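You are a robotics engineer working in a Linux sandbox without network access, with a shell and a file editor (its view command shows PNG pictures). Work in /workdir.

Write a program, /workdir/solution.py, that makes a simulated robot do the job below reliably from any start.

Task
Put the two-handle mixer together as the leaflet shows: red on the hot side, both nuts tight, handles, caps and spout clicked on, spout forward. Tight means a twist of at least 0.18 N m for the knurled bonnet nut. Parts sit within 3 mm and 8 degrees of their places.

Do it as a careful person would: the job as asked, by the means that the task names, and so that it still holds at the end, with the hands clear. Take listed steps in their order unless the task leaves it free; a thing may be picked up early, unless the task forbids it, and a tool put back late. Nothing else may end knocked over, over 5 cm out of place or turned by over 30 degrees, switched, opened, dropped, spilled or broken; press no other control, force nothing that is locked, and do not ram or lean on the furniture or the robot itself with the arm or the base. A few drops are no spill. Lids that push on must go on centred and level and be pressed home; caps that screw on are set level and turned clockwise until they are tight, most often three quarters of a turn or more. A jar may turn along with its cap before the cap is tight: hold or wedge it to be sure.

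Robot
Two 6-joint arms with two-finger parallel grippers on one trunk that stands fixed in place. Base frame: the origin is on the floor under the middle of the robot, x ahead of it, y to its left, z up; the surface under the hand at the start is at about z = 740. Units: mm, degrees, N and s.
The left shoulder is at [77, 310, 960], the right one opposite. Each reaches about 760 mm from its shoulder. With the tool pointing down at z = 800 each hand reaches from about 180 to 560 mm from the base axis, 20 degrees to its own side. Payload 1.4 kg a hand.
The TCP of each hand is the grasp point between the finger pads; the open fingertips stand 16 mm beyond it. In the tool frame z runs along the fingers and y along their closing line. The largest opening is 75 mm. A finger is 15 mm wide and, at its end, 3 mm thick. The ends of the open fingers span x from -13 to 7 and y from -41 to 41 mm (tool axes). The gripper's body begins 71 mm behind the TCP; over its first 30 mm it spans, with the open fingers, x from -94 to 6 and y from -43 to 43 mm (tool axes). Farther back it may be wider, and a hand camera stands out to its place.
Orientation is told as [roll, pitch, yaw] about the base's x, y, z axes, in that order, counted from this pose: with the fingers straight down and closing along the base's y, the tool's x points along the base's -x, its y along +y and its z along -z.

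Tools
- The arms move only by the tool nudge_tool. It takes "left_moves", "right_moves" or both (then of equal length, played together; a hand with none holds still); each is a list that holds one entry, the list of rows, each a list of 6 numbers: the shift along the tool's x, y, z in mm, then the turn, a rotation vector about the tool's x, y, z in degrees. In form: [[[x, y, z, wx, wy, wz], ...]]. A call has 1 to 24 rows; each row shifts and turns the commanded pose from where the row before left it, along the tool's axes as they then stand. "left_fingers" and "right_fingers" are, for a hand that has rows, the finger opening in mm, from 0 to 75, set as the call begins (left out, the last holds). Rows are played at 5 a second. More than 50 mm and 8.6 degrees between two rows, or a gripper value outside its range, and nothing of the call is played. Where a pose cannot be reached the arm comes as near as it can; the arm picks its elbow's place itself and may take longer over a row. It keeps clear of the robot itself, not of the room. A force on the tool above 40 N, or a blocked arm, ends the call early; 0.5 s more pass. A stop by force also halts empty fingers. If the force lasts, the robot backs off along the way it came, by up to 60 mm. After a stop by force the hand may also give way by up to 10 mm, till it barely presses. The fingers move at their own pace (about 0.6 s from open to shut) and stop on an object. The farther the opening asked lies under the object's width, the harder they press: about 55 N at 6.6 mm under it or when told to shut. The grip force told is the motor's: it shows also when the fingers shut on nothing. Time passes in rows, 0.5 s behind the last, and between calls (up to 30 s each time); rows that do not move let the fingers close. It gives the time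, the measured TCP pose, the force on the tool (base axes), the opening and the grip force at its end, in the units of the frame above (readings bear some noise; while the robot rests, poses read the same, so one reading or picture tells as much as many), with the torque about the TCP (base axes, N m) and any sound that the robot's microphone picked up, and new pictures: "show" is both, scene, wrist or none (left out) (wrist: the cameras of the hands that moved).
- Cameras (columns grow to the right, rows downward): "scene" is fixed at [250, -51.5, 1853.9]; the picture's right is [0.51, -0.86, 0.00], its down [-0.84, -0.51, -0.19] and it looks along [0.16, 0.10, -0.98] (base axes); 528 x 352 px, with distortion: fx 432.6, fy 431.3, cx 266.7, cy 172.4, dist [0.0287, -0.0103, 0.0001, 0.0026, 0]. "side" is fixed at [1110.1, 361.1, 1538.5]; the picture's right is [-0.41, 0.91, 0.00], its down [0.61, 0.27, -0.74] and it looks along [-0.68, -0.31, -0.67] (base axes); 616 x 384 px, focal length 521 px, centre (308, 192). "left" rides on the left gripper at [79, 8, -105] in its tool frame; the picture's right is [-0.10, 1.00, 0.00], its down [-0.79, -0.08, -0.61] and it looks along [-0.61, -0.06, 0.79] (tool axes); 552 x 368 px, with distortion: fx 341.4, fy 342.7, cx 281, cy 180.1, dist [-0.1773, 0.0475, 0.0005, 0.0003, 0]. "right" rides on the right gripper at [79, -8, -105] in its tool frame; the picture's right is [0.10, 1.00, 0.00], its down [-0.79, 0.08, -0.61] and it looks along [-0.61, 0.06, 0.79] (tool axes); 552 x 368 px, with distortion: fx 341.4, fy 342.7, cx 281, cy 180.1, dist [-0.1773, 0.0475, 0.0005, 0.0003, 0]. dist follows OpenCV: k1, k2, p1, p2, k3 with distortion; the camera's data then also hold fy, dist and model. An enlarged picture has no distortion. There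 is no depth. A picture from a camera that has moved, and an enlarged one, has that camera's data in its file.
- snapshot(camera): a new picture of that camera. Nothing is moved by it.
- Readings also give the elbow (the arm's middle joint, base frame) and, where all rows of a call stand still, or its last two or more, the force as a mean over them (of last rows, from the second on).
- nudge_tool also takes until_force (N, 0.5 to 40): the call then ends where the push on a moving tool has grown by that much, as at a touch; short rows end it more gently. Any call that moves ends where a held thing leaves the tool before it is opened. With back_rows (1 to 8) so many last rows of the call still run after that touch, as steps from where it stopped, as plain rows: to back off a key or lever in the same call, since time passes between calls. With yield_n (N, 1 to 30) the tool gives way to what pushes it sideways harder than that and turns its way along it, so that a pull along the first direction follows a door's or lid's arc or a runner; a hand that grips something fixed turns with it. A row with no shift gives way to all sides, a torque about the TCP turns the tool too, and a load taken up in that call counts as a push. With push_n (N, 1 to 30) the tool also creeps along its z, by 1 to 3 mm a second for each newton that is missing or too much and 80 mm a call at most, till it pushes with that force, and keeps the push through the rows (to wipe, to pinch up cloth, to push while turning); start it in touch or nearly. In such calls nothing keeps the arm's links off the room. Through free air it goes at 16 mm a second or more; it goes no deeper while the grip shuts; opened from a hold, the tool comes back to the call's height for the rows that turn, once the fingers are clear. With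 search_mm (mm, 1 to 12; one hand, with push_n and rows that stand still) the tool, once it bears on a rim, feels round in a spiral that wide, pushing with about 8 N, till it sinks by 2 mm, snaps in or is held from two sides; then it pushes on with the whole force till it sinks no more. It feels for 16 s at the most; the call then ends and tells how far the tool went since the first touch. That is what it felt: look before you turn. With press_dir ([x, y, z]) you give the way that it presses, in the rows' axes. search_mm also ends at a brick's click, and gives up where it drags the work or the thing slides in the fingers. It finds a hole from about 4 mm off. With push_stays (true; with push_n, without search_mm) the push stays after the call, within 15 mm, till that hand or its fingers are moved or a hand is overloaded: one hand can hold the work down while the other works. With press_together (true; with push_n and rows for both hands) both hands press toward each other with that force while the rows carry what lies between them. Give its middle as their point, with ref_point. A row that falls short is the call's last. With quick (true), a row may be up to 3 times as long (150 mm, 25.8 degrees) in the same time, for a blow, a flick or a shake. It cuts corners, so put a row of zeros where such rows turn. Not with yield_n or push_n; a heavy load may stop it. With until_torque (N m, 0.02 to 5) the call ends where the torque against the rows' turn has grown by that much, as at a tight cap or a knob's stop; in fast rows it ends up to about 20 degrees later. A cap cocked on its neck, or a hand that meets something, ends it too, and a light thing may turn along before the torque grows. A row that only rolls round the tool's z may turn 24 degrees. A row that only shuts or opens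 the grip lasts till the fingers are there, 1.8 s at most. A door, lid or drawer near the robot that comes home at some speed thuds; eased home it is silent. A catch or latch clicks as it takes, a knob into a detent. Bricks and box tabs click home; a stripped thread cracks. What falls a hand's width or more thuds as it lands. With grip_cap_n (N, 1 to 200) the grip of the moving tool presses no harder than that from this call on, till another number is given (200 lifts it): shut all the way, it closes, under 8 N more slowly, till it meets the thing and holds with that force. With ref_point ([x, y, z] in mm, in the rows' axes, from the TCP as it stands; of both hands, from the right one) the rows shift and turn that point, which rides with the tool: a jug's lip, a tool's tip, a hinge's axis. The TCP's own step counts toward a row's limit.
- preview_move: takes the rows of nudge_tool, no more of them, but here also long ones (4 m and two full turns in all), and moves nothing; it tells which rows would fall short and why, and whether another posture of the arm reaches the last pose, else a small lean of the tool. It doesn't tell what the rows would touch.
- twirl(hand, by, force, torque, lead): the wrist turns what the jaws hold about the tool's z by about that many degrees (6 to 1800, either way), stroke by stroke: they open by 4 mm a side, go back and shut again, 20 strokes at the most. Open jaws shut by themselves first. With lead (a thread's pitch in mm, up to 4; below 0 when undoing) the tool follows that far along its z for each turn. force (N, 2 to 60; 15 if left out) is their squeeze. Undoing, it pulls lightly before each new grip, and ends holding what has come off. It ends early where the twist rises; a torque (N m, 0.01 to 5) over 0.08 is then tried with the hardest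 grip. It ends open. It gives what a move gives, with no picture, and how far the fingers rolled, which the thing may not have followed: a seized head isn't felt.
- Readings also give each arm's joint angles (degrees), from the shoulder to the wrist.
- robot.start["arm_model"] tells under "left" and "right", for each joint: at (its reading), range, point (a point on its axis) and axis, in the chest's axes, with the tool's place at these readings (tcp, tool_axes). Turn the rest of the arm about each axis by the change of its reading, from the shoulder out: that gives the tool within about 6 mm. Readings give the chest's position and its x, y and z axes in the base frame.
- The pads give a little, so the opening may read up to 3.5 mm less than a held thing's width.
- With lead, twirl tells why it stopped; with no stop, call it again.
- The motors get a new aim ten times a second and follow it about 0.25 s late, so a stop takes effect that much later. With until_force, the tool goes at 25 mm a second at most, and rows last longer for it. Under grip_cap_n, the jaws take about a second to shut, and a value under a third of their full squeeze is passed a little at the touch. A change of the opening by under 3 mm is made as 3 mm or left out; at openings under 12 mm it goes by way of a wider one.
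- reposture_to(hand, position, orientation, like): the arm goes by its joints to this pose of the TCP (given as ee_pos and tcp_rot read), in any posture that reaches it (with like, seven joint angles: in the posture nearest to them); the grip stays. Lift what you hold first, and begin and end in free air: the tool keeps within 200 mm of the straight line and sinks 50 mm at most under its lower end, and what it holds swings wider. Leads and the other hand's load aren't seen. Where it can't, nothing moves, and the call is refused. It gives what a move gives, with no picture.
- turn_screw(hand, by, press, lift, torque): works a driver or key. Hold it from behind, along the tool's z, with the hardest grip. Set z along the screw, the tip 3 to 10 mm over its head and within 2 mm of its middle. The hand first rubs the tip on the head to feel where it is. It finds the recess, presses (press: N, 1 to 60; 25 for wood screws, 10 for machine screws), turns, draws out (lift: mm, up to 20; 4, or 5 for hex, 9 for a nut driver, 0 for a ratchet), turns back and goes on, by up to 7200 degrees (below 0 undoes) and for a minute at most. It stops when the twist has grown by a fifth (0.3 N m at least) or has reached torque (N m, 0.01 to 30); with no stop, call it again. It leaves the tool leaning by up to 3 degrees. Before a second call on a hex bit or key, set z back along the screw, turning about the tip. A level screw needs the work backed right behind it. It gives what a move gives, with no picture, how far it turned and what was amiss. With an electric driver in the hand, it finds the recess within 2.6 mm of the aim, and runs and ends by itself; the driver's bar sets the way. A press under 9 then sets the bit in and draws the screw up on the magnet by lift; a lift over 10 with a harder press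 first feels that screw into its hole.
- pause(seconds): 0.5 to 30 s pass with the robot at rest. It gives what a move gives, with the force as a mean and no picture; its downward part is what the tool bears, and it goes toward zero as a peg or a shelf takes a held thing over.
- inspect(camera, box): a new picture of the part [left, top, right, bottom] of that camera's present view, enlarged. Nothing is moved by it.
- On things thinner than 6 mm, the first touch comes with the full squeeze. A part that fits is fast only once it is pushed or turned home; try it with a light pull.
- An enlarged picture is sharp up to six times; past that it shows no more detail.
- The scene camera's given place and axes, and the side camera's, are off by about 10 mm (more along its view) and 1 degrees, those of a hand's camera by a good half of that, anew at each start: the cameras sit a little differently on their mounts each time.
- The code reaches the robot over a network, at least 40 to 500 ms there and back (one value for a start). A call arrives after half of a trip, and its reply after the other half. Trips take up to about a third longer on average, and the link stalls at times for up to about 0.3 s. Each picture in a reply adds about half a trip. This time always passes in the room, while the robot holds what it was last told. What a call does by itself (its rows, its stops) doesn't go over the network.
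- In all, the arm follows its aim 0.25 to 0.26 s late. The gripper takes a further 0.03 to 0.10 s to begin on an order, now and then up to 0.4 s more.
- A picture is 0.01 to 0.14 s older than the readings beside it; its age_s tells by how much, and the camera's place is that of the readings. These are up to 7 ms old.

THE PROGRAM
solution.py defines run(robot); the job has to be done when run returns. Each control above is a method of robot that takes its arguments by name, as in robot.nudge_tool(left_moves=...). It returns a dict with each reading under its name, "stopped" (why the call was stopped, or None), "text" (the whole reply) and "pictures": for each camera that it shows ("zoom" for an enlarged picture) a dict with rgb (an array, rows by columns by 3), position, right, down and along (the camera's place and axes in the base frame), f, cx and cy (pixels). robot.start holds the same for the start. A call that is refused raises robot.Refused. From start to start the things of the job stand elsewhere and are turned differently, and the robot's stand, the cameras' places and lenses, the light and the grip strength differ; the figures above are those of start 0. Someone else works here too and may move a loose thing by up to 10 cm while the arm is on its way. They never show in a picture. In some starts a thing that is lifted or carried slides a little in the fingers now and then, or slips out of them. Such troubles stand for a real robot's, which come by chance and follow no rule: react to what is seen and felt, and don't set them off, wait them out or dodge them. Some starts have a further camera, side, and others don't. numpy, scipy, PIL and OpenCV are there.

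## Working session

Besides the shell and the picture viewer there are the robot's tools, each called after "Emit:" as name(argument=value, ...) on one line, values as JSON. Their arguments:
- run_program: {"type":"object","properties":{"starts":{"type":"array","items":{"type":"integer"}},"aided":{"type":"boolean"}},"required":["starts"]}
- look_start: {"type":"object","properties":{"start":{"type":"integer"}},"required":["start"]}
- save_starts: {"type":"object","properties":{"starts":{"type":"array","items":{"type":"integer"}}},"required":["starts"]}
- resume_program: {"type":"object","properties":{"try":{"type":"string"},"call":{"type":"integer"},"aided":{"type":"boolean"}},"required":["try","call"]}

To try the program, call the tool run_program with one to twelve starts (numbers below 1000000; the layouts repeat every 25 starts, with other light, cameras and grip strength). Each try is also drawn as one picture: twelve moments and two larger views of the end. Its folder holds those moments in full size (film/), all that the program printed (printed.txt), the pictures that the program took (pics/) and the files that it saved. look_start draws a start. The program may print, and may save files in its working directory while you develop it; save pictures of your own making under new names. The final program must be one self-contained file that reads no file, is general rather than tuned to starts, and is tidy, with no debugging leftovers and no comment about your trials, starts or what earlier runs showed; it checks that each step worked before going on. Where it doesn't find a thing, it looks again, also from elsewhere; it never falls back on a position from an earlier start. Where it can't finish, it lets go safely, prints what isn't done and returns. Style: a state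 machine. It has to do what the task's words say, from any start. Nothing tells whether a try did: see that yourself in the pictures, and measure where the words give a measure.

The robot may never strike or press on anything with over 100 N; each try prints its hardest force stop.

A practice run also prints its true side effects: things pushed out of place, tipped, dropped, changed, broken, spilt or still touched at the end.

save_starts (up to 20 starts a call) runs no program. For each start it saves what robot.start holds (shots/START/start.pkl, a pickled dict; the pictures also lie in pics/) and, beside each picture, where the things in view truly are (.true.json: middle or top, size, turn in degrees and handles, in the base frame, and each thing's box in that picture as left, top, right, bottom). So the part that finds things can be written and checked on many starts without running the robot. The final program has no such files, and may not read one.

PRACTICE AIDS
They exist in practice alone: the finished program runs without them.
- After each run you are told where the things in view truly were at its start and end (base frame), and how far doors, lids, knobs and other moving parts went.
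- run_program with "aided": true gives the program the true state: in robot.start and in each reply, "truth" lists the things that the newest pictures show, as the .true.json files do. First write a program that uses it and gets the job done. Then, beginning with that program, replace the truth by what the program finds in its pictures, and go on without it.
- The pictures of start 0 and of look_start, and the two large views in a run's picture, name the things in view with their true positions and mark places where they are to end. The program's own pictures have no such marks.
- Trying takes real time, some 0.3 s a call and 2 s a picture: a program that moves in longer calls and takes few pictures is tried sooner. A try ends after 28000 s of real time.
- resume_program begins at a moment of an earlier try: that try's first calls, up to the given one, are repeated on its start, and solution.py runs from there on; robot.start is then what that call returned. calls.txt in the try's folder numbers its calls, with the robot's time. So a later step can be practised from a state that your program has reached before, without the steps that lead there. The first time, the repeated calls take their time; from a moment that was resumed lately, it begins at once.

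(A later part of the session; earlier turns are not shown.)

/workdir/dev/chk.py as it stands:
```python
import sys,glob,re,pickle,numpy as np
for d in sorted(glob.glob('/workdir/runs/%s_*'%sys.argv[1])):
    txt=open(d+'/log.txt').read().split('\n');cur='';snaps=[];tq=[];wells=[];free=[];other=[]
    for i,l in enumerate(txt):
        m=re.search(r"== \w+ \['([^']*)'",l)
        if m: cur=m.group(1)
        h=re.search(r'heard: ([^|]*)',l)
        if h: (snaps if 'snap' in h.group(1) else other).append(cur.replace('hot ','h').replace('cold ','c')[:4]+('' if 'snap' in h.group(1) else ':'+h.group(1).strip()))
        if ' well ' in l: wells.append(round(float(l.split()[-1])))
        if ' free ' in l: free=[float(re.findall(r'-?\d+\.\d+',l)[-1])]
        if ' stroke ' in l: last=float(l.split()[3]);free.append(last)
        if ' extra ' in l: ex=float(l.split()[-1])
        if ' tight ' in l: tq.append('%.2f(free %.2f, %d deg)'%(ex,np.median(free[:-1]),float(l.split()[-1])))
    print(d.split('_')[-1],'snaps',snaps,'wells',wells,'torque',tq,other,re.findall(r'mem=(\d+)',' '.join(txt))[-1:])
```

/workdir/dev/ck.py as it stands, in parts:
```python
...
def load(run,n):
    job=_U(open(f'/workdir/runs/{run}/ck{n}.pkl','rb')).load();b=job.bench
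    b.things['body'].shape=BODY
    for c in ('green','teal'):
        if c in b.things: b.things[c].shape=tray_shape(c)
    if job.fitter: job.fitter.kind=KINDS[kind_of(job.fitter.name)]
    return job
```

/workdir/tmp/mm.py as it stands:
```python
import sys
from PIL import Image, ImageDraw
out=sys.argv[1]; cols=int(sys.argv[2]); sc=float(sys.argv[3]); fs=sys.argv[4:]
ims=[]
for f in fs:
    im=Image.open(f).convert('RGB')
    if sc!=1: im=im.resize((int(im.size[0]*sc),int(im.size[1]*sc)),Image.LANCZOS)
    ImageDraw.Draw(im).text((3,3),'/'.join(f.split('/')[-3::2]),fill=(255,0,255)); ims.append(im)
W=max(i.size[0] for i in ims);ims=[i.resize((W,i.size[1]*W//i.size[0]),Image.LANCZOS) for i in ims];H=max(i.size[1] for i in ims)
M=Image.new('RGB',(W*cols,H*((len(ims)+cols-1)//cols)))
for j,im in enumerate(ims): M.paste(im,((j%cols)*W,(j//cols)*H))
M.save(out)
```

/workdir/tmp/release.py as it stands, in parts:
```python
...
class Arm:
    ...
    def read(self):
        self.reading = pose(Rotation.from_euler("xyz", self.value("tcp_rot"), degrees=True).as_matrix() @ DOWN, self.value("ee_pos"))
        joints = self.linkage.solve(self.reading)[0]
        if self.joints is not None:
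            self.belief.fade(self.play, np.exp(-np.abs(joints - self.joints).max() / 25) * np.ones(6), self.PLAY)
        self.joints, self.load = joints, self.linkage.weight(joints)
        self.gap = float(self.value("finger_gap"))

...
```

```bash
cd /workdir; python3 dev/chk.py 052; grep -n "== FETCH \['hot cap" runs/052_start319/log.txt | head -3; awk '/== FETCH \[.hot cap/{f=1} f' runs/052_start319/log.txt | cut -c1-220 | head -90
```

```text
start301 snaps ['hhan', 'chan', 'hcap', 'ccap', 'spou'] wells [33, 0, 38, 1] torque ['0.50(free 0.06, 1096 deg)', '0.38(free 0.08, 1089 deg)'] [] ['280']
start303 snaps ['hhan', 'chan', 'hcap', 'ccap', 'spou'] wells [55, 1, 43, 1] torque ['0.42(free 0.12, 1097 deg)', '0.42(free 0.11, 1096 deg)'] [] ['281']
start305 snaps ['hhan', 'chan', 'hcap', 'ccap', 'spou'] wells [38, 0, 36, 1] torque ['0.40(free 0.08, 1091 deg)', '0.47(free 0.08, 1093 deg)'] [] ['292']
start306 snaps ['hhan', 'chan', 'hcap', 'ccap', 'spou'] wells [26, 1, 24, 0] torque ['0.47(free 0.10, 1105 deg)', '0.42(free 0.08, 1092 deg)'] [] ['278']
start308 snaps ['hhan', 'chan', 'hcap', 'ccap', 'spou'] wells [24, 1, 37, 0] torque ['0.46(free 0.12, 1097 deg)', '0.42(free 0.08, 1092 deg)'] [] ['280']
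start310 snaps ['hhan', 'chan', 'hcap', 'ccap', 'spou'] wells [33, 0, 37, 1] torque ['0.45(free 0.10, 1093 deg)', '0.42(free 0.09, 1094 deg)'] [] ['279']
start312 snaps ['hhan', 'chan', 'hcap', 'ccap', 'spou'] wells [26, 0, 32, 0] torque ['0.39(free 0.10, 1090 deg)', '0.41(free 0.10, 1095 deg)'] [] ['281']
start314 snaps ['hhan', 'chan', 'hcap', 'ccap', 'spou'] wells [18, 1, 21, 0] torque ['0.57(free 0.12, 1101 deg)', '0.42(free 0.10, 1091 deg)'] [] ['291']
start316 snaps ['hhan', 'chan', 'hcap', 'ccap', 'spou'] wells [34, 1, 28, 2] torque ['0.38(free 0.08, 1091 deg)', '0.40(free 0.10, 1095 deg)'] [] ['286']
start319 snaps ['hhan', 'chan'] wells [53, 34, 1, 35, 0] torque ['0.41(free 0.10, 1098 deg)', '0.43(free 0.12, 1095 deg)'] [] ['332']
637:972 == FETCH ['hot cap'] t=1379 real=3001 cpu=197 mem=284
666:1008 == FETCH ['hot cap'] t=1437 real=3080 cpu=212 mem=284
694:1043 == FETCH ['hot cap'] t=1489 real=3148 cpu=225 mem=329
972 == FETCH ['hot cap'] t=1379 real=3001 cpu=197 mem=284
973   see hot cap 0.68 sz:0.68 moved [ 0.   1.1  0.  -0.  -0.  -0. ]
973       option 15 left 0 5 10 44 True 28.5
974   see hot cap 0.55 l:0.55 | l:0.54 moved [-0.1  0.3 -0.1 -0.1  0.1 -0. ]
975    settle 0 [ 0.3 -0.7  3.4] [0. 0. 0. 0. 0. 0.]
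976   see hot cap 0.52 l:0.52 | l:0.53 moved [-0.   0.  -0.  -0.   0.1  0. ]
978    settle 1 [ 0.3 -0.1  1.1] [-0.1  0.3  0.3 -0.5 -0.  -0.1]
979    settle 0 [0.6 0.4 1.2] [-0.1  0.3  0.3 -0.5 -0.  -0.1]
980    shut 0.0 39.3
Trouble: the fingers did not close cleanly on the hot cap.
980 == RECOVER ['hot cap'] t=1398 real=3018 cpu=199 mem=284
982 == SURVEY ['hot cap'] t=1401 real=3022 cpu=199 mem=284
1000   see body 0.57 sz:0.57 moved [ 0. -0.  0.  0.  0. -0.]
1000    body [259.8 -52.5 -94.2] {'cold cap': [[372, -364]], 'hot cap': [[349, 327]]} missing set() doubtful {'hot cap'}
1000 == SEARCH ['hot cap'] t=1404 real=3036 cpu=200 mem=284
1000    guess [348 320] 0.42 0.63 [1, 51, 169, 47, 51, 47, 105]
1000    guess [400 280] 0.23 0.30 [95, 96, 94, 86, 58, 88, 178, 2]
1000    guess [398  76] 0.16 0.25 [104, 173, 59, 2, 83, 54, 58]
1000    guess [612 286] 0.16 0.40 [105, 92, 93, 85, 2, 94, 61, 178]
1000    guess [392 226] 0.15 0.48 [93, 88, 88, 96, 90, 179, 93, 1]
1006   see hot cap 0.64 sz:0.68 lz:0.60 rz:0.64(21) moved [ 0.   0.9 -2.   0.5 -0.1  0.1]
1006   see hot cap 0.64 sz:0.67 lz:0.60 rz:0.64(20) moved [-0.2  0.7 -2.9 -0.3  0.8  0.2]
1006   see hot cap 0.32 sz:0.61(11) lz:0.25(25x) rz:0.34 moved [  3.4   0.5   1.7   3.9 -27.    0.5]
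1006   see hot cap 0.36 sz:0.52 lz:0.27 rz:0.30(15) moved [  0.4   0.2   1.7 -18.7  -8.3   0.2]
1006   see hot cap 0.46 sz:0.55(20) lz:0.60(19) rz:0.21 moved [ 10.5  -1.4  -3.5  -1.6 -43.5   1.2]
1006   see hot cap 0.14 sz:0.42 lz:0.11(0x) rz:0.17(0x) moved [ 1.4 -0.9  0.2 -3.6 -8.9  0. ]
1006   see hot cap 0.10 sz:0.57(24x) lz:0.30 rz:0.12(0x) moved [ 5.4 -2.9 -0.5  6.  -1.3  0.3]
1006   see hot cap 0.24 sz:0.42 lz:0.09(0x) rz:0.32 moved [-5.3  1.1 -2.3  4.9 17.3 -0.4]
1006    examine [(0, np.float64(0.64)), (1, np.float64(0.64)), (51, np.float64(0.32)), (169, np.float64(0.36)), (47, np.float64(0.46)), (51, np.float64(0.14)), (47, np.float64(0.1)), (105, np.float64(0.24))] [349. 327. 7
1008 == FETCH ['hot cap'] t=1437 real=3080 cpu=212 mem=284
1008       option 14 left 30 5 10 44 True 30.0
1009   see hot cap 0.64 l:0.64 moved [-0.   0.3 -1.  -0.1  0.2  0.1]
1010    settle 0 [ 1.9 -0.5  3.9] [0. 0. 0. 0. 0. 0.]
1011   see hot cap 0.65 l:0.65 moved [-0.   0.1 -0.2 -0.1  0.1  0.1]
1013    settle 1 [-1.6 -0.  -0. ] [-0.   0.1  0.6 -0.6  0.4 -0. ]
1014    settle 0 [0.5 0.  1.4] [-0.   0.1  0.6 -0.6  0.4 -0. ]
1015    shut 0.0 39.1
Trouble: the fingers did not close cleanly on the hot cap.
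1015 == RECOVER ['hot cap'] t=1450 real=3095 cpu=213 mem=284
1017 == SURVEY ['hot cap'] t=1454 real=3099 cpu=213 mem=284
1035   see body 0.57 sz:0.57 moved [ 0. -0.  0.  0.  0. -0.]
1035    body [259.7 -53.  -94.2] {'cold cap': [[372, -365]], 'hot cap': [[349, 326]]} missing set() doubtful {'hot cap'}
1035 == SEARCH ['hot cap'] t=1456 real=3111 cpu=214 mem=329
1035    guess [346 316] 0.42 0.63 [1, 178, 50, 47, 51, 41, 104]
1035    guess [400 280] 0.23 0.30 [96, 96, 86, 86, 179, 58, 2]
1035    guess [398  76] 0.16 0.28 [100, 172, 61, 84, 4, 54, 60]
1035    guess [612 286] 0.16 0.41 [105, 91, 98, 93, 85, 2, 62, 178]
1035    guess [392 224] 0.16 0.48 [93, 93, 88, 90, 96, 177, 92, 2]
1041   see hot cap 0.65 sz:0.69 lz:0.62 rz:0.64(14) moved [-0.   1.5 -1.8  0.4  0.2  0.1]
1041   see hot cap 0.65 sz:0.69 lz:0.62 rz:0.64(13) moved [-0.2  0.8 -3.2 -0.4  0.6  0.1]
1041   see hot cap 0.36 sz:0.51 lz:0.24 rz:0.33 moved [ 0.1  0.9  3.2  0.8 -0.5 -0. ]
1041   see hot cap 0.37 sz:0.62(11) lz:0.22(13) rz:0.29 moved [  7.2   0.1  -2.8   0.6 -32.8   0.9]
1041   see hot cap 0.38 sz:0.60(21) lz:0.24(11) rz:0.32 moved [  7.7  -3.5  -1.7 -13.6 -34.5   2.4]
1041   see hot cap 0.14 sz:0.42 lz:0.16(0x) rz:0.16(0x) moved [ 1.4 -0.8  0.2 -3.2 -8.7  0. ]
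1041   see hot cap 0.64 sz:0.63(22) lz:0.61 rz:0.66(17) moved [ 10.9  -0.9   1.8   4.9 -39.6   1.6]
1041   see hot cap 0.25 sz:0.43 lz:0.12(0x) rz:0.31 moved [-4.5  1.3 -1.8  6.2 18.1 -0.5]
1041    examine [(0, np.float64(0.65)), (1, np.float64(0.65)), (178, np.float64(0.36)), (50, np.float64(0.37)), (47, np.float64(0.38)), (51, np.float64(0.14)), (41, np.float64(0.64)), (104, np.float64(0.25))] [349. 326. 
1043 == FETCH ['hot cap'] t=1489 real=3148 cpu=225 mem=329
1043       option 14 left -30 5 10 44 True 27.9
1044   see hot cap 0.60 l:0.60 moved [-0.  -0.  -0.   0.2  0.  -0.1]
1045    settle 0 [1.7 0.6 4. ] [0. 0. 0. 0. 0. 0.]
1046   see hot cap 0.62 l:0.62 moved [-0.  -0.   0.1  0.1  0.1 -0. ]
1048    settle 1 [-0.2  0.3  0.6] [ 0.   0.3  0.3 -0.4 -0.   0. ]
1050    settle 1 [-0.2 -0.  -0.2] [ 0.   0.3  0.3 -0.2 -0.3  0. ]
1051    shut 0.0 40.7
Trouble: the fingers did not close cleanly on the hot cap.
1051 == RECOVER ['hot cap'] t=1503 real=3163 cpu=226 mem=329
1053 == SURVEY ['hot cap'] t=1506 real=3167 cpu=226 mem=329
1071   see body 0.57 sz:0.57 moved [ 0. -0.  0.  0.  0. -0.]
1071    body [259.7 -53.3 -94.3] {'cold cap': [[372, -365]], 'hot cap': [[349, 326]]} missing set() doubtful {'hot cap'}
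1071 == SEARCH ['hot cap'] t=1509 real=3180 cpu=227 mem=330
1071    guess [348 318] 0.43 0.63 [1, 179, 51, 47, 51, 104, 48]
1071    guess [400 280] 0.23 0.30 [94, 95, 90, 81, 177, 56, 56, 2]
1071    guess [398  76] 0.16 0.27 [99, 61, 178, 84, 3, 55, 53]
1071    guess [612 286] 0.16 0.30 [105, 94, 97, 95, 85, 90, 2, 179]
1071    guess [392 226] 0.16 0.48 [93, 87, 98, 89, 92, 178, 1]
1077   see hot cap 0.64 sz:0.68 lz:0.61 rz:0.65(11) moved [ 0.   1.2 -1.4  0.5  0.2  0.1]
1077   see hot cap 0.64 sz:0.68 lz:0.61 rz:0.65(10) moved [-0.2  0.7 -2.5 -0.3  0.9  0.1]
1077   see hot cap 0.42 sz:0.51 lz:0.43 rz:0.33 moved [-0.1  0.2  0.7  0.2  0.5  0.1]
1077   see hot cap 0.40 sz:0.61(10) lz:0.25(20) rz:0.32 moved [  7.4  -0.3  -2.1  -2.2 -36.    1.7]
1077   see hot cap 0.08 sz:0.61(23x) lz:0.25 rz:0.17(0x) moved [ 2.3 -3.7 -2.2  2.1  2.6 -0. ]
1077   see hot cap 0.14 sz:0.41 lz:0.16(0x) rz:0.17(0x) moved [ 1.4 -0.8  0.2 -3.4 -8.6  0. ]
1077   see hot cap 0.23 sz:0.40 lz:0.11(0x) rz:0.29 moved [-3.8  0.3 -1.4  1.2 16.8 -0.2]
1077   see hot cap 0.22 sz:0.43 lz:0.24(15) rz:0.13(0x) moved [ 8.3 -3.2 -5.1 -5.2 -9.6 -0.1]
1077    examine [(0, np.float64(0.64)), (1, np.float64(0.64)), (179, np.float64(0.42)), (51, np.float64(0.4)), (47, np.float64(0.08)), (51, np.float64(0.14)), (104, np.float64(0.23)), (48, np.float64(0.22))] [349. 326. 7
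1079 == FETCH ['hot cap'] t=1540 real=3220 cpu=237 mem=330
1079       option 13 left 60 5 10 44 True 30.0
1080   see hot cap 0.64 l:0.64 moved [-0.1  0.3 -0.9 -0.1  0.1  0.1]
1081    settle 0 [2.1 0.4 3.3] [0. 0. 0. 0. 0. 0.]
1082   see hot cap 0.64 l:0.64 moved [-0.   0.  -0.1 -0.   0.   0. ]
```

```bash
cd /workdir; ls runs/052_start319 | grep -E "v(097|098|100|101)" ; ls runs/052_start319/pics | tail -5; ls runs/052_start319/film; grep -n "examine" runs/052_start319/log.txt | cut -c190-300; grep -n "shut \|== FETCH" runs/052_start319/log.txt | cut -c1-100 | head -60; cat src/d_belief.py
```

```text
v0972_s_body.jpg
v0973_s_hot_cap.jpg
v0974_l_hot_cap.jpg
v0976_l_hot_cap.jpg
v1000_s_body.jpg
v1006_l_hot_cap.jpg
v1006_r_hot_cap.jpg
v1006_s_hot_cap.jpg
v1009_l_hot_cap.jpg
v1011_l_hot_cap.jpg
985_zoom.png
989_zoom.json
989_zoom.png
990_zoom.json
990_zoom.png
00_0s.png
01_64s.png
02_120s.png
03_171s.png
04_288s.png
05_444s.png
06_676s.png
07_881s.png
08_1095s.png
09_1282s.png
10_1586s.png
11_1895s.png
, np.float64(0.28))] [421. 142. 745.]
05, np.float64(0.24))] [349. 327. 740.]
104, np.float64(0.25))] [349. 326. 740.]
48, np.float64(0.22))] [349. 326. 740.]
45, np.float64(0.23))] [349. 326. 740.]
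105, np.float64(0.24))] [349. 326. 740.]
104, np.float64(0.23))] [349. 326. 740.]
(49, np.float64(0.14))] [349. 327. 740.]
01, np.float64(0.22))] [349. 327. 740.]
(49, np.float64(0.13))] [349. 328. 740.]
101:186 == FETCH ['hot seat'] t=228 real=425 cpu=40 mem=272
109:194    shut 0.0 3.3
132:223 == FETCH ['hot seat'] t=292 real=539 cpu=54 mem=272
139:231    shut 15.0 11.3
170:283 == FETCH ['cold seat'] t=376 real=715 cpu=65 mem=283
182:292    shut 15.0 10.6
209:338 == FETCH ['hot cartridge'] t=440 real=889 cpu=77 mem=283
217:346    shut 10.2 55.2
250:399 == FETCH ['cold cartridge'] t=523 real=1084 cpu=92 mem=283
258:407    shut 10.2 54.6
291:462 == FETCH ['hot nut'] t=604 real=1251 cpu=105 mem=283
300:470    shut 30.9 55.0
358:581 == FETCH ['cold nut'] t=814 real=1726 cpu=120 mem=283
371:593    shut 31.2 54.8
428:707 == FETCH ['hot bell'] t=1027 real=2300 cpu=140 mem=283
436:715    shut 42.3 27.0
479:773 == FETCH ['cold bell'] t=1114 real=2469 cpu=153 mem=283
487:782    shut 43.5 27.2
531:841 == FETCH ['hot handle'] t=1200 real=2614 cpu=165 mem=283
541:850    shut 41.7 54.7
580:909 == FETCH ['cold handle'] t=1292 real=2803 cpu=180 mem=284
599:918    shut 41.7 55.2
637:972 == FETCH ['hot cap'] t=1379 real=3001 cpu=197 mem=284
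645:980    shut 0.0 39.3
666:1008 == FETCH ['hot cap'] t=1437 real=3080 cpu=212 mem=284
673:1015    shut 0.0 39.1
694:1043 == FETCH ['hot cap'] t=1489 real=3148 cpu=225 mem=329
701:1051    shut 0.0 40.7
722:1079 == FETCH ['hot cap'] t=1540 real=3220 cpu=237 mem=330
729:1086    shut 0.0 41.0
750:1114 == FETCH ['hot cap'] t=1590 real=3316 cpu=250 mem=330
757:1122    shut 0.0 42.6
778:1150 == FETCH ['hot cap'] t=1641 real=3425 cpu=260 mem=332
785:1157    shut 0.0 41.4
806:1185 == FETCH ['hot cap'] t=1698 real=3540 cpu=279 mem=332
813:1194    shut 0.0 41.2
834:1222 == FETCH ['hot cap'] t=1757 real=3648 cpu=297 mem=332
841:1230    shut 0.0 37.5
862:1258 == FETCH ['hot cap'] t=1817 real=3755 cpu=315 mem=332
869:1265    shut 0.0 36.9
890:1293 == FETCH ['hot cap'] t=1874 real=3855 cpu=335 mem=332
897:1301    shut 0.0 42.4

# ---------------------------------------------------------------- what is known, and how well


def about(point, sigmas, axes=np.eye(3)):
    """The covariance of a pose that errs by sigmas at some point of it, along and about some axes."""
    lever = np.kron(np.eye(2), axes)
    lever[:3, 3:] = np.radians(np.cross(np.eye(3), point)) @ axes
    return lever @ np.diag(np.square(sigmas)) @ lever.T


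class Belief:
    """A Kalman filter over the small errors of all frames."""

    def __init__(self):
        self.mean, self.cov = np.zeros(0), np.zeros((0, 0))

    def add(self, sigmas):
        slots = np.arange(len(sigmas)) + len(self.mean)
        self.mean, self.cov = np.r_[self.mean, np.zeros(len(sigmas))], np.pad(self.cov, (0, len(sigmas)))
        self.loosen(slots, sigmas)
        return slots

    def loosen(self, slots, errors):
        """Adds errors, given as standard deviations or as a covariance."""
        self.cov[np.ix_(slots, slots)] += errors if np.ndim(errors) == 2 else np.diag(np.square(errors))

    def save(self):
        return self.mean.copy(), self.cov.copy()

    def restore(self, saved):
        self.mean, self.cov = saved[0].copy(), saved[1].copy()

    def fade(self, slots, keep, sigmas):
        """Lets errors be partly forgotten and drawn anew."""
        self.mean[slots] *= keep
        self.cov[slots] *= np.reshape(keep, (-1, 1))
        self.cov[:, slots] *= keep
        self.loosen(slots, np.sqrt(1 - np.square(keep)) * sigmas)

    def relation(self, a, b, state=None):
        """Frame b as seen from frame a (None: the room), and how that changes with the state."""
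        state = self.mean if state is None else state
        A, B = np.eye(4) if a is None else a.at(state), b.at(state)
        T = inverse(A) @ B
        slope = np.zeros((6, len(state)))
        of_a, of_b = set() if a is None else a.depends(), b.depends()
        for slot in of_a ^ of_b:
            nudged = state.copy()
            nudged[slot] += 0.01
            D = inverse(T) @ (inverse(a.at(nudged)) @ B if slot in of_a else inverse(A) @ b.at(nudged))
            slope[:, slot] = np.r_[D[:3, 3], np.degrees([D[2, 1] - D[1, 2], D[0, 2] - D[2, 0], D[1, 0] - D[0, 1]]) / 2] * 100
        return T, slope

    def spread(self, a, b):
        T, slope = self.relation(a, b)
        return T, slope @ self.cov @ slope.T

    def surprise(self, a, b, fit, doubt):
        """The squared distance, in standard deviations, of a fit from what was believed."""
        T, spread = self.spread(a, b)
        spread = spread + doubt
        pull = fit.pull - fit.weight @ untwist(inverse(fit.T) @ T)
        move = np.linalg.solve(fit.weight + np.linalg.inv(spread), pull)
        return float(move @ np.linalg.solve(spread, move))

    def update(self, a, b, fit, doubt):
        soften = np.linalg.inv(np.eye(6) + fit.weight @ doubt)
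        weight, pull, state = soften @ fit.weight, soften @ fit.pull, self.mean
        for _ in range(4):
            T, slope = self.relation(a, b, state)
            off = untwist(inverse(fit.T) @ T) - slope @ (state - self.mean)
            gain = self.cov @ slope.T @ np.linalg.inv(np.eye(6) + weight @ slope @ self.cov @ slope.T)
            last, state = state, self.mean + gain @ (pull - weight @ off)
            if np.abs(state - last).max() < 0.5:
                break
        self.mean = state
        self.cov = self.cov - gain @ weight @ slope @ self.cov
        self.cov = (self.cov + self.cov.T) / 2


class Frame:
    """A pose that rides on a parent frame (None: the room), with six errors in the belief."""

    def __init__(self, belief, parent, base, sigmas):
        self.belief, self.parent, self.base = belief, parent, base
        self.slots = belief.add(sigmas)

    def at(self, state):
        local = self.base @ twist(state[self.slots])
        return local if self.parent is None else self.parent.at(state) @ local

    def depends(self):
        return set(self.slots) | (set() if self.parent is None else self.parent.depends())

    @property
    def T(self):
        return self.at(self.belief.mean)

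    @property
    def local(self):
        return self.base @ twist(self.belief.mean[self.slots])

    def put(self, parent, base, errors):
        """Forgets the old pose."""
        self.parent, self.base = parent, base
        self.belief.fade(self.slots, np.zeros(6), np.zeros(6))
        self.loosen(errors)

    def loosen(self, errors):
        self.belief.loosen(self.slots, errors)

    def hand_over(self, parent, sigmas):
        """Makes the frame ride on another parent from where it is now."""
        belief = self.belief
        self.base, slope = belief.relation(parent, self)
        change = np.eye(len(belief.mean))
        change[self.slots] = slope
        self.parent, belief.mean[self.slots], belief.cov = parent, 0, change @ belief.cov @ change.T
        self.loosen(sigmas)


class Thing(Frame):
    def __init__(self, belief, name, shape, base, sigmas):
        super().__init__(belief, None, base, sigmas)
        self.name, self.shape = name, shape

    @property
    def skin(self):
        return apply(self.T, self.shape.skin)

    def slid(self, size):
        """The errors of a thing that may have slid over the table; one that lies may also have rolled round."""
        T = self.T
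        return about(self.shape.ball[0], [size, size, 0, 0, 0, size * (tilt(T) > UPRIGHT)], T[:3, :3].T)
```

```bash
cd /workdir; cd runs/052_start319; python3 /workdir/tmp/mm.py /workdir/tmp/a.png 3 0.7 v0974_l_hot_cap.jpg v0976_l_hot_cap.jpg v1006_l_hot_cap.jpg v1006_r_hot_cap.jpg v1009_l_hot_cap.jpg v1011_l_hot_cap.jpg; sed -n 95,140p log.txt | cut -c1-200; cat /workdir/dev/ck.py
```

```text
166   see body 0.49 r:0.49 | r:0.49 moved [0.1 0.1 0.  0.  0.  0.1]
166 == SURVEY ['hot seat'] t=206 real=384 cpu=35 mem=272
184   see body 0.53 sz:0.53 | sz:0.53 moved [-0.   0.   0.   0.   0.   0.1]
184    body [259.7 -52.2 -94.1] {'cold cap': [[372, -364]], 'cold handle': [[516, -387]], 'hot cap': [[349, 327]], 'cold cartridge': [[591, -362]], 'hot cartridge': [[588, 181]], 'hot handle': [[513, 
185   see body 0.50 l:0.50 | l:0.50 moved [-0.   0.1  0.   0.   0.  -0.1]
186    well (-76, 0) [53. 58. 62. 72.] 53.15432
186 == FETCH ['hot seat'] t=228 real=425 cpu=40 mem=272
187   see hot seat 0.65 sz:0.65 moved [-0.2 -1.3  0.  -0.  -0.  -0. ]
187       option 16 left -30 5 5.5 38.2 True 7.0
188   see hot seat 0.76 l:0.76 moved [-0.5  0.1 -0.  -0.  -0.1  0. ]
189    settle 0 [1.2 1.5 2.9] [0. 0. 0. 0. 0. 0.]
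190   see hot seat 0.77 l:0.77 moved [-0.  -0.   0.  -0.  -0.1  0. ]
192    settle 1 [-0.   0.5  0.5] [ 0.2  0.3  0.3 -0.3  0.   0.1]
193    settle 0 [0.1 0.4 1.3] [ 0.2  0.3  0.3 -0.3  0.   0.1]
194    shut 0.0 3.3
Trouble: the fingers did not close cleanly on the hot seat.
194 == RECOVER ['hot seat'] t=245 real=450 cpu=41 mem=272
196 == SURVEY ['hot seat'] t=248 real=455 cpu=41 mem=272
214   see body 0.53 sz:0.53 | sz:0.54 moved [-0.  0.  0.  0.  0.  0.]
214    body [259.7 -52.4 -94. ] {'cold cap': [[373, -364]], 'cold handle': [[516, -387]], 'hot cap': [[349, 327]], 'hot cartridge': [[587, 181]], 'hot handle': [[512, 161]], 'cold cartridge': [[591, -
214 == SEARCH ['hot seat'] t=252 real=478 cpu=46 mem=272
215   see body 0.51 l:0.51 | l:0.51 moved [ 0.  0.  0.  0.  0. -0.]
216    well (-76, 0) [34. 38. 50. 60.] 33.552174
216    guess [418 136] 0.44 0.71 [2, 93, 88, 94, 92, 99, 92]
216    guess [408  72] 0.22 0.58 [98, 94, 98, 84, 93, 83, 4]
216    guess [490 186] 0.22 0.40 [94, 90, 94, 93, 3, 91, 93]
216    guess [512 132] 0.22 0.38 [96, 88, 1]
216    guess [392  82] 0.21 0.51 [93, 93, 87, 93, 6, 90, 92]
221   see hot seat 0.62 sz:0.68 lz:0.63 rz:0.53 moved [-0.4  0.1 -2.7  1.2 -0.2 -0.2]
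221   see hot seat 0.62 sz:0.68 lz:0.63 rz:0.54 moved [ 0.   0.8 -3.4  3.3 -0.4 -0.2]
221   see hot seat 0.41 sz:0.50 lz:0.48 rz:0.25 moved [-1.2 -0.7  4.7  3.9  8.1 -2.8]
221   see hot seat 0.17 sz:0.52(10) lz:0.19(0x) rz:0.19(0x) moved [  0.5  -3.3  -6.1 -10.6  -1.5   0. ]
221   see hot seat 0.11 sz:0.34 lz:0.17(0x) rz:0.19(0x) moved [ 0.2 -0.9 -0.4 -3.2 -0.2  0. ]
221   see hot seat 0.37 sz:0.38(10) lz:0.50(18) rz:0.23 moved [-0.7  1.   6.7 -9.1  9.3 -1.5]
221   see hot seat 0.18 sz:0.27 lz:0.15(0x) rz:0.28(12) moved [ -6.1  -0.3   3.7 -10.4   1.5   0.4]
221   see hot seat 0.28 sz:0.45 lz:0.13(0x) rz:0.37 moved [-0.9 -0.1 -0.3 -2.5 18.7  0.4]
221    examine [(0, np.float64(0.62)), (2, np.float64(0.62)), (93, np.float64(0.41)), (88, np.float64(0.17)), (94, np.float64(0.11)), (92, np.float64(0.37)), (99, np.float64(0.18)), (92, np.float64(0.
223 == FETCH ['hot seat'] t=292 real=539 cpu=54 mem=272
223       option 15 left 0 5 5.5 38.2 True 7.7
224   see hot seat 0.75 l:0.75 moved [ 0.  -0.   0.5 -0.2 -0.3 -0. ]
226    settle 1 [-0.5  1.  -0.5] [ 0.2  0.5  0.1 -0.2  0.2  0.1]
227   see hot seat 0.76 l:0.76 moved [ 0.  -0.   0.2 -0.2 -0.3 -0. ]
228    settle 0 [0.2 0.2 0.8] [ 0.2  0.5  0.1 -0.2  0.2  0.1]
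230    settle 1 [-0.3 -0.   0.1] [ 0.2  0.7  0.  -0.2  0.1  0.1]
231    shut 15.0 11.3
232    lift 5.0 [-2.35  1.31 -4.6 ] [ 0.   0.3 -0.1]
# load a checkpoint offline:  exec(open('dev/ck.py').read()); job=load('039_start24',213)
import pickle,glob,io,time,sys
exec(''.join(open(f).read() for f in sorted(glob.glob('/workdir/src/*.py'))))
np.set_printoptions(precision=2,suppress=True,linewidth=200)
QUIET=False
def dbg(*a):
    if not QUIET: print('   ',*a)
class _R:
    class Refused(Exception): pass
class _U(pickle.Unpickler):
    def persistent_load(s,p):
        k=p.split(':');return _R() if p=='robot' else SHAPES[k[1]] if k[0]=='shape' else globals()[k[1]] if k[0]=='class' else np.zeros((int(k[1]),int(k[2]),3),np.uint8)
def load(run,n):
    job=_U(open(f'/workdir/runs/{run}/ck{n}.pkl','rb')).load();b=job.bench
    b.things['body'].shape=BODY
    for c in ('green','teal'):
        if c in b.things: b.things[c].shape=tray_shape(c)
    if job.fitter: job.fitter.kind=KINDS[kind_of(job.fitter.name)]
    return job
```

View /workdir/tmp/a.png

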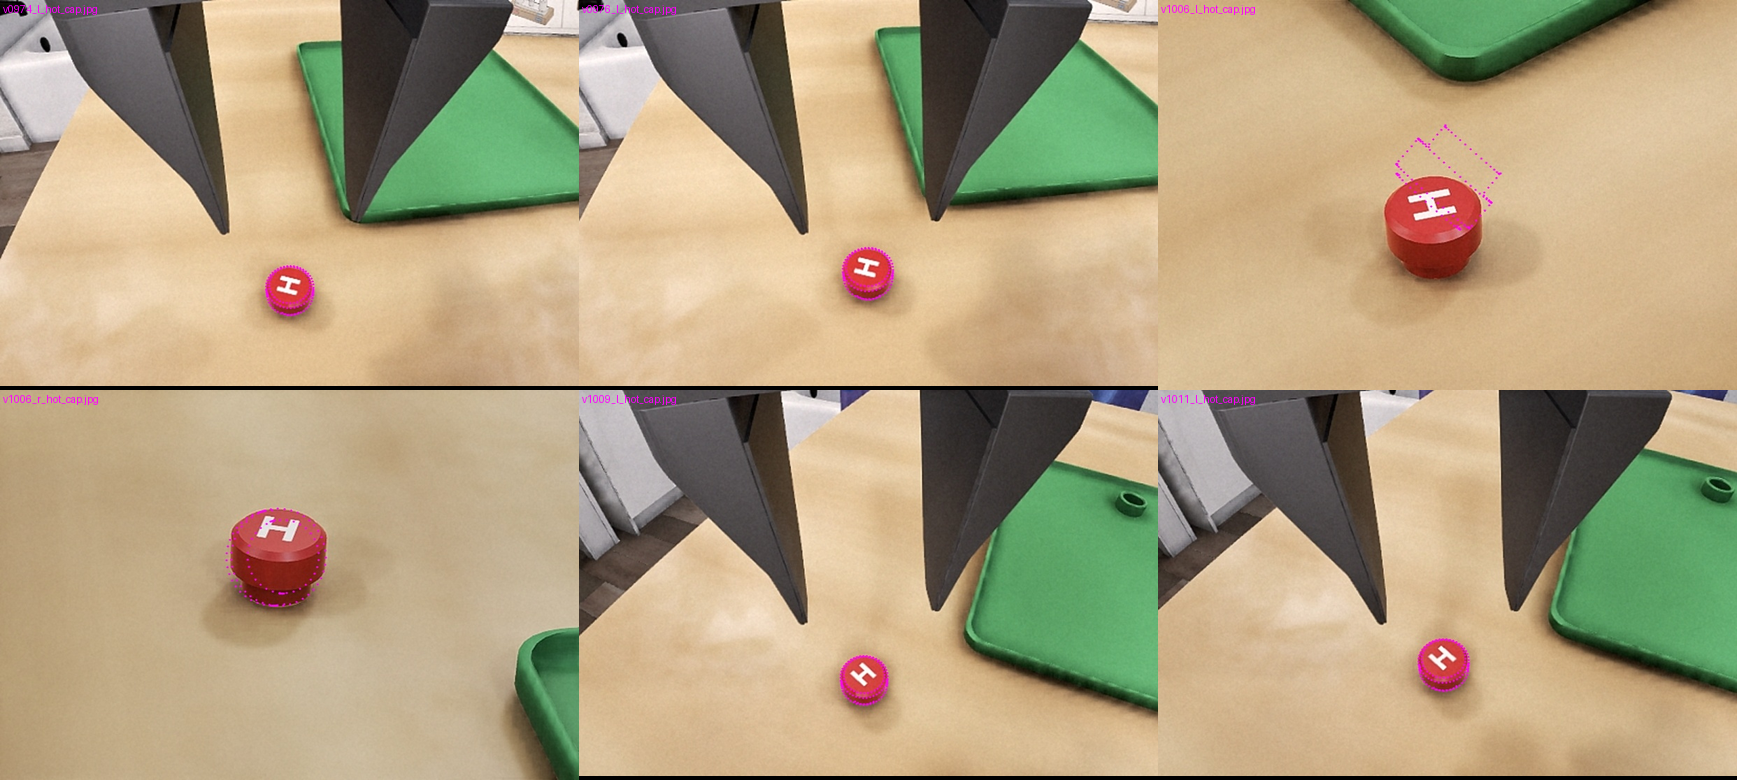

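```bash
cd /workdir; cat src/c_vision.py; grep -n "FINGER\|def finger_shape" -A3 src/b_shapes.py | head -60; grep -n '"cap"' -A2 src/b_shapes.py
```

```text
# ---------------------------------------------------------------- fitting shapes to pictures


def sample(image, pixels):
    pixels = pixels.astype(np.float32)
    return cv2.remap(image, pixels[..., 0], pixels[..., 1], cv2.INTER_LINEAR)


def edge_grain(image):
    """The way the edges run at each pixel, as cosine and sine of twice their angle."""
    gx, gy = (cv2.Sobel(image, cv2.CV_32F, *order, scale=1 / 8) for order in ((1, 0), (0, 1)))
    xx, yy, xy = (gx * gx).sum(2), (gy * gy).sum(2), (gx * gy).sum(2)
    peak = cv2.dilate(xx + yy, np.ones((3, 3))) + 25
    return np.dstack([(xx - yy) / peak, 2 * xy / peak])


class Picture:
    def __init__(self, data, camera):
        self.camera = camera
        self.image = cv2.GaussianBlur(np.asarray(data["rgb"], np.float32), (0, 0), 0.7)
        self.size = np.array(self.image.shape[1::-1])
        self.focal = np.array([data["f"], data.get("fy", data["f"])])
        self.centre = np.array([data["cx"], data["cy"]])
        self.lens = np.array(data.get("dist", np.zeros(5)), float)
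        self.grains = {}

    def project(self, points):
        """The pixels of points given in the camera's frame."""
        ray = points[..., :2] / np.maximum(points[..., 2:], 1.0)
        ray = ray / np.maximum(1, length(ray)[..., None] / 1.5)
        x, y = ray[..., 0], ray[..., 1]
        r2, (k1, k2, p1, p2, _) = x * x + y * y, self.lens
        scale = 1 + k1 * r2 + k2 * r2 * r2
        bent = np.stack([x * scale + 2 * p1 * x * y + p2 * (r2 + 2 * x * x),
                         y * scale + p1 * (r2 + 2 * y * y) + 2 * p2 * x * y], -1)
        return bent * self.focal + self.centre

    def shows(self, points, border=3):
        pixels = self.project(points)
        return (points[..., 2] > 20) & (pixels > border).all(-1) & (pixels < self.size - 1 - border).all(-1)

    def grain(self, blur):
        if not self.grains:
            self.grains[0] = edge_grain(self.image)
        if blur not in self.grains:
            self.grains[blur] = cv2.GaussianBlur(self.grains[0], (0, 0), blur) * math.hypot(1, blur)
        return self.grains[blur]


class Outline:
    """What a picture should show of a shape at pose T (in the camera's frame), behind the blockers."""

    def __init__(self, picture, shape, T, blockers):
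        eye = inverse(T)[:3, 3]
        points, along, trust = shape.contour(eye)
        seen = picture.shows(apply(T, points)) & (trust > 0)
        seen[seen] = ~shape.hides(points[seen], eye)
        for other, place in blockers:
            back = inverse(place)
            seen[seen] = ~other.hides(apply(back @ T, points[seen]), back[:3, 3], -0.4)
        self.points, self.trust = points[seen], trust[seen]
        spots = apply(T, self.points)
        self.pixels = picture.project(spots)
        way = unit(picture.project(apply(T, self.points + 0.1 * along[seen])) - self.pixels)
        self.normals = np.c_[-way[:, 1], way[:, 0]]
        self.grain = np.c_[self.normals[:, 0] ** 2 - self.normals[:, 1] ** 2, 2 * self.normals.prod(1)]
        motions = np.concatenate([np.tile(np.eye(3), (len(spots), 1, 1)), np.radians(np.cross(np.eye(3), self.points[:, None]))], 1)
        self.flow = (picture.project(spots[:, None] + 0.01 * motions @ T[:3, :3].T) - self.pixels[:, None]) * 100
        self.enough = len(spots) >= 14

    def agreement(self, picture, count):
        """How well the picture's edges run along the outline, which gains nothing by shrinking below count points."""
        if not self.enough:
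            return 0.0
        return float((sample(picture.grain(0), self.pixels[None])[0] * self.grain).sum() / max(len(self.points), 0.9 * count))


@dataclass
class Fit:
    T: np.ndarray          # the thing in the camera's frame
    weight: np.ndarray     # how firmly the edges fix each small motion of it
    pull: np.ndarray       # which way they would still draw it
    score: float

    def doubt(self, shape, picture):
        """The errors that tenths of a millimetre in the shape's sizes cause, mostly in distance and in tilt toward the camera."""
        middle, radius = shape.ball
        sight = middle - inverse(self.T)[:3, 3]
        axes = np.linalg.svd(sight[None])[2][1:] * 0.6 / radius
        errors = np.r_[[[*(0.2 * sight / radius), 0, 0, 0]], np.c_[np.cross(middle, axes), np.degrees(axes)]]
        return errors.T @ errors + np.eye(6) * max(0.08, 0.25 * length(sight) / picture.focal[0]) ** 2


def refine(picture, shape, T, expected, firmness, blockers, count):
    """Draws a pose onto the nearest edges, held by the expected pose, in which count edge points show."""
    for reach in (3, 2, 2):
        outline = Outline(picture, shape, T, blockers)
        if not outline.enough:
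            return Fit(T, np.zeros((6, 6)), np.zeros(6), 0.0)
        steps = np.arange(-reach - 1, reach + 1.1, 0.5)
        colours = sample(picture.image, outline.pixels[:, None] + outline.normals[:, None] * steps[:, None])
        change = length(colours[:, 2:] - colours[:, :-2])
        before, here, after = change[:, :-2], change[:, 1:-1], change[:, 2:]
        offsets = steps[2:-2] + 0.25 * (before - after) / np.minimum(before - 2 * here + after, -1e-3)
        strength = ((here >= before) & (here > after)) * here**3 / (here**2 + 64) / (here.max(1, keepdims=True) + 1e-3)
        A = np.einsum("nkc,nc->nk", outline.flow, outline.normals)
        move, rows, home = np.zeros(6), np.arange(len(A)), untwist(inverse(T) @ expected)
        for width in (0.6 * reach, 0.4 * reach, 0.3 * reach, 0.5):
            weights = strength / (1 + ((offsets - (A @ move)[:, None]) / width) ** 2) ** 2
            best = weights.argmax(1)
            weights = weights[rows, best] * outline.trust
            weight, pull = A.T @ (A * weights[:, None]), A.T @ (weights * offsets[rows, best])
            move = np.linalg.solve(weight + firmness, pull + firmness @ home)
        T = T @ twist(move)
    return Fit(T, weight, pull - weight @ move, Outline(picture, shape, T, blockers).agreement(picture, count))


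def locate(picture, shape, expected, spread, blockers=(), count=1200):
    """The pose that best explains the picture's edges, searched within the covariance spread."""
    outline = Outline(picture, shape, expected, blockers)
    if not outline.enough:
        return Fit(expected, np.zeros((6, 6)), np.zeros(6), 0.0)
    rng, firmness = np.random.default_rng(0), np.linalg.inv(spread)
    some = rng.permutation(len(outline.points))[:220]
    points, grain = outline.points[some].astype(np.float32), outline.grain[some].astype(np.float32)
    root = np.linalg.cholesky(spread)
    flow = np.swapaxes(outline.flow[some], 1, 2).reshape(-1, 6) @ root
    values, axes = np.linalg.eigh(flow.T @ flow / len(some))
    pixels, root = np.sqrt(np.maximum(values, 1e-9)), root @ axes
    guesses, span = np.r_[np.zeros((1, 6)), rng.normal(size=(count, 6)) * 1.2], pixels.max() / 4
    while True:
        moves = guesses @ root.T
        turns = expected[:3, :3] @ Rotation.from_rotvec(np.radians(moves[:, 3:])).as_matrix()
        spots = points @ np.swapaxes(turns, 1, 2).astype(np.float32) + apply(expected, moves[:, :3])[:, None].astype(np.float32)
        blur = max(b for b in (0, 1, 2, 3, 4, 6) if b <= span * 0.8)
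        scores = (sample(picture.grain(blur), picture.project(spots)) * grain).sum(2).mean(1) - 0.004 * (guesses**2).sum(1)
        best = []
        for i in np.argsort(-scores)[:300]:
            if len(best) < 24 and (not best or length((guesses[best] - guesses[i]) * pixels).min() > max(span * 0.7, 1.5)):
                best.append(i)
        guesses = guesses[best]
        if span < 1:
            break
        parents = guesses[(rng.random(count) ** 2 * len(best)).astype(int)]
        guesses = np.r_[guesses, parents + rng.normal(size=(count, 6)) * np.minimum(span / pixels, 0.6)]
        span *= 0.6

    def worth(fit):
        off = untwist(inverse(expected) @ fit.T)
        return fit.score - 0.004 * off @ firmness @ off

    starts = [expected] + [expected @ twist(root @ guess) for guess in guesses[:3]]
    return max((refine(picture, shape, T, expected, firmness, blockers, len(outline.points)) for T in starts), key=worth)

197:FINGER = ([(6, 0, 16), (6, 2.8, 16), (-5.7, 0, 16), (-5.7, 2, 16), (6, 0, -11), (6, 7.6, -11), (-29, 1, -11)],
198-          [(6, 0, -11), (6, 7.6, -11), (-29, 1, -11), (6, 2, -75), (6, 28, -75), (6, 28, -58), (-80, 4, -75), (-75, 4, -58)])
199-
200-
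--
202:def finger_shape(gap):
203-    """The fingers as their own camera sees them."""
204-    shape = Shape()
205-    for sign in (-1, 1):
--
211:        shape.hull(finger(*FINGER[0])).hull(finger(*FINGER[1]))
212-    return shape.hull(box((-94, -43, -101), (6, 43, -68)))
213-
214-
--
220:        for pad, points in zip((0, 2), FINGER):
221-            shape.hull((np.array(points) + (0, gap / 2, 0)) * (1, sign, 1), pad=pad)
222-    shape.hull(box((-94, -43, -101), (6, 43, -68)), pad=6).hull(box((-94, -45, -200), (20, 45, -101)), pad=6)
223-    return shape.hull(box((20, 8 * side - 15, -130), (100, 8 * side + 15, -95)), pad=6)
150:STEPS = [f"{side} {kind}" for kind in ("seat", "cartridge", "nut", "bell", "handle", "cap") for side in WELLS] + ["spout", "rod"]
151-TRAY_FLOOR = 3.7
152-SOCKETS = {"green": {"hot cartridge": (0, 75), "rod": (70, 75)},
--
240:    "cap": Shape().turned([(8.2, 0), (8.2, 7), (10.9, 7), (10.9, 14.45), (9.45, 16.05)])
241-    .rings((10.9, 7), (10.9, 14.45), (9.45, 16.05, 0.3), (8.1, 1, 0.3)),
242-    "spout": spout_shape(),
```

```bash
cd /workdir; cat > tmp/q1.py <<'P'
exec(open('dev/ck.py').read())
import os
for d in sorted(glob.glob('runs/052_*')):
    run=d.split('/')[1]
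    cks=sorted(int(f[2:-4]) for f in os.listdir(d) if f.startswith('ck'))
    for n in (cks[1],cks[len(cks)//4],cks[-2]):
        job=load(run,n);b=job.bench
        print(run,n,*[(a.name,b.belief.mean[a.camera.slots].round(1),np.sqrt(np.diag(b.belief.cov)[a.camera.slots][:3]).round(1)) for a in b.arms.values()])
P
python3 tmp/q1.py
```

```text
052_start301 17 ('left', array([ 7.6, -2.3, -9.6,  0.2,  0.4,  0.3]), array([0.8, 0.5, 0.3])) ('right', array([ 5.2, -1.2, -3.5,  0.2,  0.2,  0.4]), array([0.8, 0.5, 0.3]))
052_start301 288 ('left', array([ 6.8, -2.5, -9.9,  0.1,  0.7,  0.2]), array([0.6, 0.3, 0.3])) ('right', array([ 5.7, -1.3, -3.5,  0.2, -0. ,  0.4]), array([0.6, 0.4, 0.3]))
052_start301 1114 ('left', array([  5.9,  -2.7, -10.2,   0. ,   1. ,   0.2]), array([0.5, 0.3, 0.2])) ('right', array([ 6.3, -1.5, -3.9,  0. , -0.2,  0.4]), array([0.4, 0.3, 0.2]))
052_start303 18 ('left', array([ 2. , -3.4, 14.1, -0.1, -0.3, -0.7]), array([0.6, 0.4, 0.2])) ('right', array([  6.3,   5. , -10.1,  -0. ,   0.1,  -0.6]), array([0.8, 0.6, 0.3]))
052_start303 307 ('left', array([ 1.7, -3.3, 14.1, -0.1, -0.1, -0.7]), array([0.5, 0.2, 0.2])) ('right', array([  6.8,   4.6, -10.1,  -0.2,  -0.1,  -0.7]), array([0.6, 0.4, 0.3]))
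052_start303 1154 ('left', array([ 1. , -3.2, 13.9, -0.1,  0.1, -0.7]), array([0.4, 0.2, 0.2])) ('right', array([  6.9,   4.3, -10.5,  -0.4,  -0.2,  -0.8]), array([0.4, 0.3, 0.2]))
052_start305 17 ('left', array([-4.1,  1.3,  6.3,  0.4, -0.2, -0.2]), array([0.7, 0.4, 0.2])) ('right', array([ 3.1, -1.3,  4.6,  0.5,  0. , -0.4]), array([0.8, 0.5, 0.3]))
052_start305 312 ('left', array([-4.3,  1.2,  6.1,  0.3, -0.1, -0.2]), array([0.5, 0.3, 0.2])) ('right', array([ 3.9, -1.1,  4.5,  0.5, -0.3, -0.4]), array([0.6, 0.3, 0.2]))
052_start305 1163 ('left', array([-4.9,  1.2,  5.8,  0.2,  0.1, -0.2]), array([0.4, 0.2, 0.2])) ('right', array([ 4.6, -1.1,  4.2,  0.4, -0.6, -0.4]), array([0.4, 0.2, 0.2]))
052_start306 18 ('left', array([ 0.6,  3.3, -1.3,  0.5,  0.1,  0.1]), array([0.8, 0.5, 0.3])) ('right', array([ -1.3,  -4.8, -14.8,   0.1,  -0.1,   0.1]), array([0.8, 0.6, 0.3]))
052_start306 368 ('left', array([ 0.1,  3.7, -1.3,  0.6,  0.2,  0.1]), array([0.6, 0.3, 0.3])) ('right', array([ -0.9,  -5.1, -14.8,  -0. ,  -0.2,   0. ]), array([0.7, 0.4, 0.3]))
052_start306 1226 ('left', array([-0.8,  4.1, -2. ,  0.7,  0.6,  0. ]), array([0.5, 0.3, 0.2])) ('right', array([ -0.4,  -5. , -15. ,  -0.1,  -0.4,   0. ]), array([0.5, 0.3, 0.2]))
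052_start308 17 ('left', array([-3.1,  3.3,  4.6,  0.4,  0.1,  0.2]), array([0.8, 0.5, 0.3])) ('right', array([ 3.8, -3.2, -3.1,  0.3,  0.5,  0.2]), array([0.8, 0.5, 0.3]))
052_start308 297 ('left', array([-3.7,  3.6,  4.4,  0.5,  0.3,  0.1]), array([0.6, 0.3, 0.2])) ('right', array([ 4. , -3.3, -3.1,  0.3,  0.4,  0.1]), array([0.6, 0.3, 0.3]))
052_start308 1155 ('left', array([-4.2,  3.7,  4.1,  0.5,  0.5,  0.1]), array([0.5, 0.3, 0.2])) ('right', array([ 4.4, -3.5, -3.3,  0.1,  0.2,  0.1]), array([0.4, 0.2, 0.2]))
052_start310 17 ('left', array([ 2.6, -6.5, -3.5,  0.1, -0. , -0.1]), array([0.7, 0.5, 0.3])) ('right', array([-1.4, -5.3, 10.3, -0.2, -0.1,  0. ]), array([0.7, 0.4, 0.3]))
052_start310 283 ('left', array([ 2.1, -6.6, -3.6, -0. ,  0.1, -0.2]), array([0.6, 0.3, 0.3])) ('right', array([-0.7, -5.6, 10.3, -0.4, -0.4,  0. ]), array([0.5, 0.3, 0.2]))
052_start310 1129 ('left', array([ 1.6, -6.8, -3.9, -0.1,  0.3, -0.2]), array([0.4, 0.3, 0.2])) ('right', array([-0.2, -5.9,  9.9, -0.6, -0.6, -0. ]), array([0.4, 0.2, 0.2]))
052_start312 17 ('left', array([ 5.6,  1.1,  3.8, -0. , -0.2, -0.3]), array([0.8, 0.4, 0.3])) ('right', array([  4.7,   1. , -20. ,  -0.2,   0.1,   0.5]), array([0.8, 0.6, 0.3]))
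052_start312 277 ('left', array([ 5. ,  1. ,  3.6, -0.1,  0. , -0.3]), array([0.6, 0.3, 0.3])) ('right', array([  5.2,   0.5, -20. ,  -0.4,  -0.1,   0.5]), array([0.6, 0.4, 0.3]))
052_start312 1097 ('left', array([ 4.5,  1.1,  3.2, -0.1,  0.2, -0.3]), array([0.5, 0.3, 0.2])) ('right', array([  6. ,   0.4, -20.4,  -0.6,  -0.4,   0.5]), array([0.5, 0.3, 0.2]))
052_start314 18 ('left', array([-0.3, -2.6,  6.2, -0.1, -0. , -0.4]), array([0.7, 0.4, 0.3])) ('right', array([-0.9,  6.5, 12.4, -0.1,  0. , -0.2]), array([0.8, 0.4, 0.2]))
052_start314 364 ('left', array([-0.8, -2.9,  6.3, -0.2,  0.2, -0.4]), array([0.5, 0.3, 0.2])) ('right', array([-0.7,  6.2, 12.4, -0.2, -0.1, -0.2]), array([0.5, 0.3, 0.2]))
052_start314 1232 ('left', array([-1.7, -2.9,  5.8, -0.3,  0.5, -0.4]), array([0.4, 0.2, 0.2])) ('right', array([-0.4,  5.8, 12.1, -0.5, -0.2, -0.3]), array([0.3, 0.2, 0.2]))
052_start316 19 ('left', array([-6.2, -1.3, -7.6,  0.1,  0.2,  0.4]), array([0.8, 0.5, 0.3])) ('right', array([-5.7, -2. ,  0.2,  0.4,  0.1,  0.3]), array([0.7, 0.5, 0.3]))
052_start316 346 ('left', array([-6.8, -1. , -7.4,  0.3,  0.4,  0.4]), array([0.6, 0.3, 0.3])) ('right', array([-5. , -2.2,  0.2,  0.4, -0.2,  0.3]), array([0.5, 0.3, 0.2]))
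052_start316 1246 ('left', array([-7.2, -0.5, -7.7,  0.4,  0.5,  0.3]), array([0.5, 0.3, 0.2])) ('right', array([-4.8, -2.4, -0.1,  0.2, -0.3,  0.3]), array([0.4, 0.2, 0.2]))
052_start319 20 ('left', array([0., 0., 0., 0., 0., 0.]), array([5.5, 5.5, 5.5])) ('right', array([ -4.2, -10.6,  -9.1,  -0. ,   0.3,   0.4]), array([0.7, 0.5, 0.3]))
052_start319 375 ('left', array([ 1.7,  2.9, 14.2,  0.4,  0.6,  1.1]), array([0.6, 0.7, 0.6])) ('right', array([ -3.7, -11.3,  -9. ,  -0.3,   0.1,   0.4]), array([0.5, 0.3, 0.3]))
052_start319 1293 ('left', array([ 1.2,  2.1, 13.2,  0.1,  0.6,  1.6]), array([0.4, 0.4, 0.4])) ('right', array([ -3.3, -11.4,  -9.2,  -0.4,  -0.1,   0.4]), array([0.4, 0.3, 0.2]))
```

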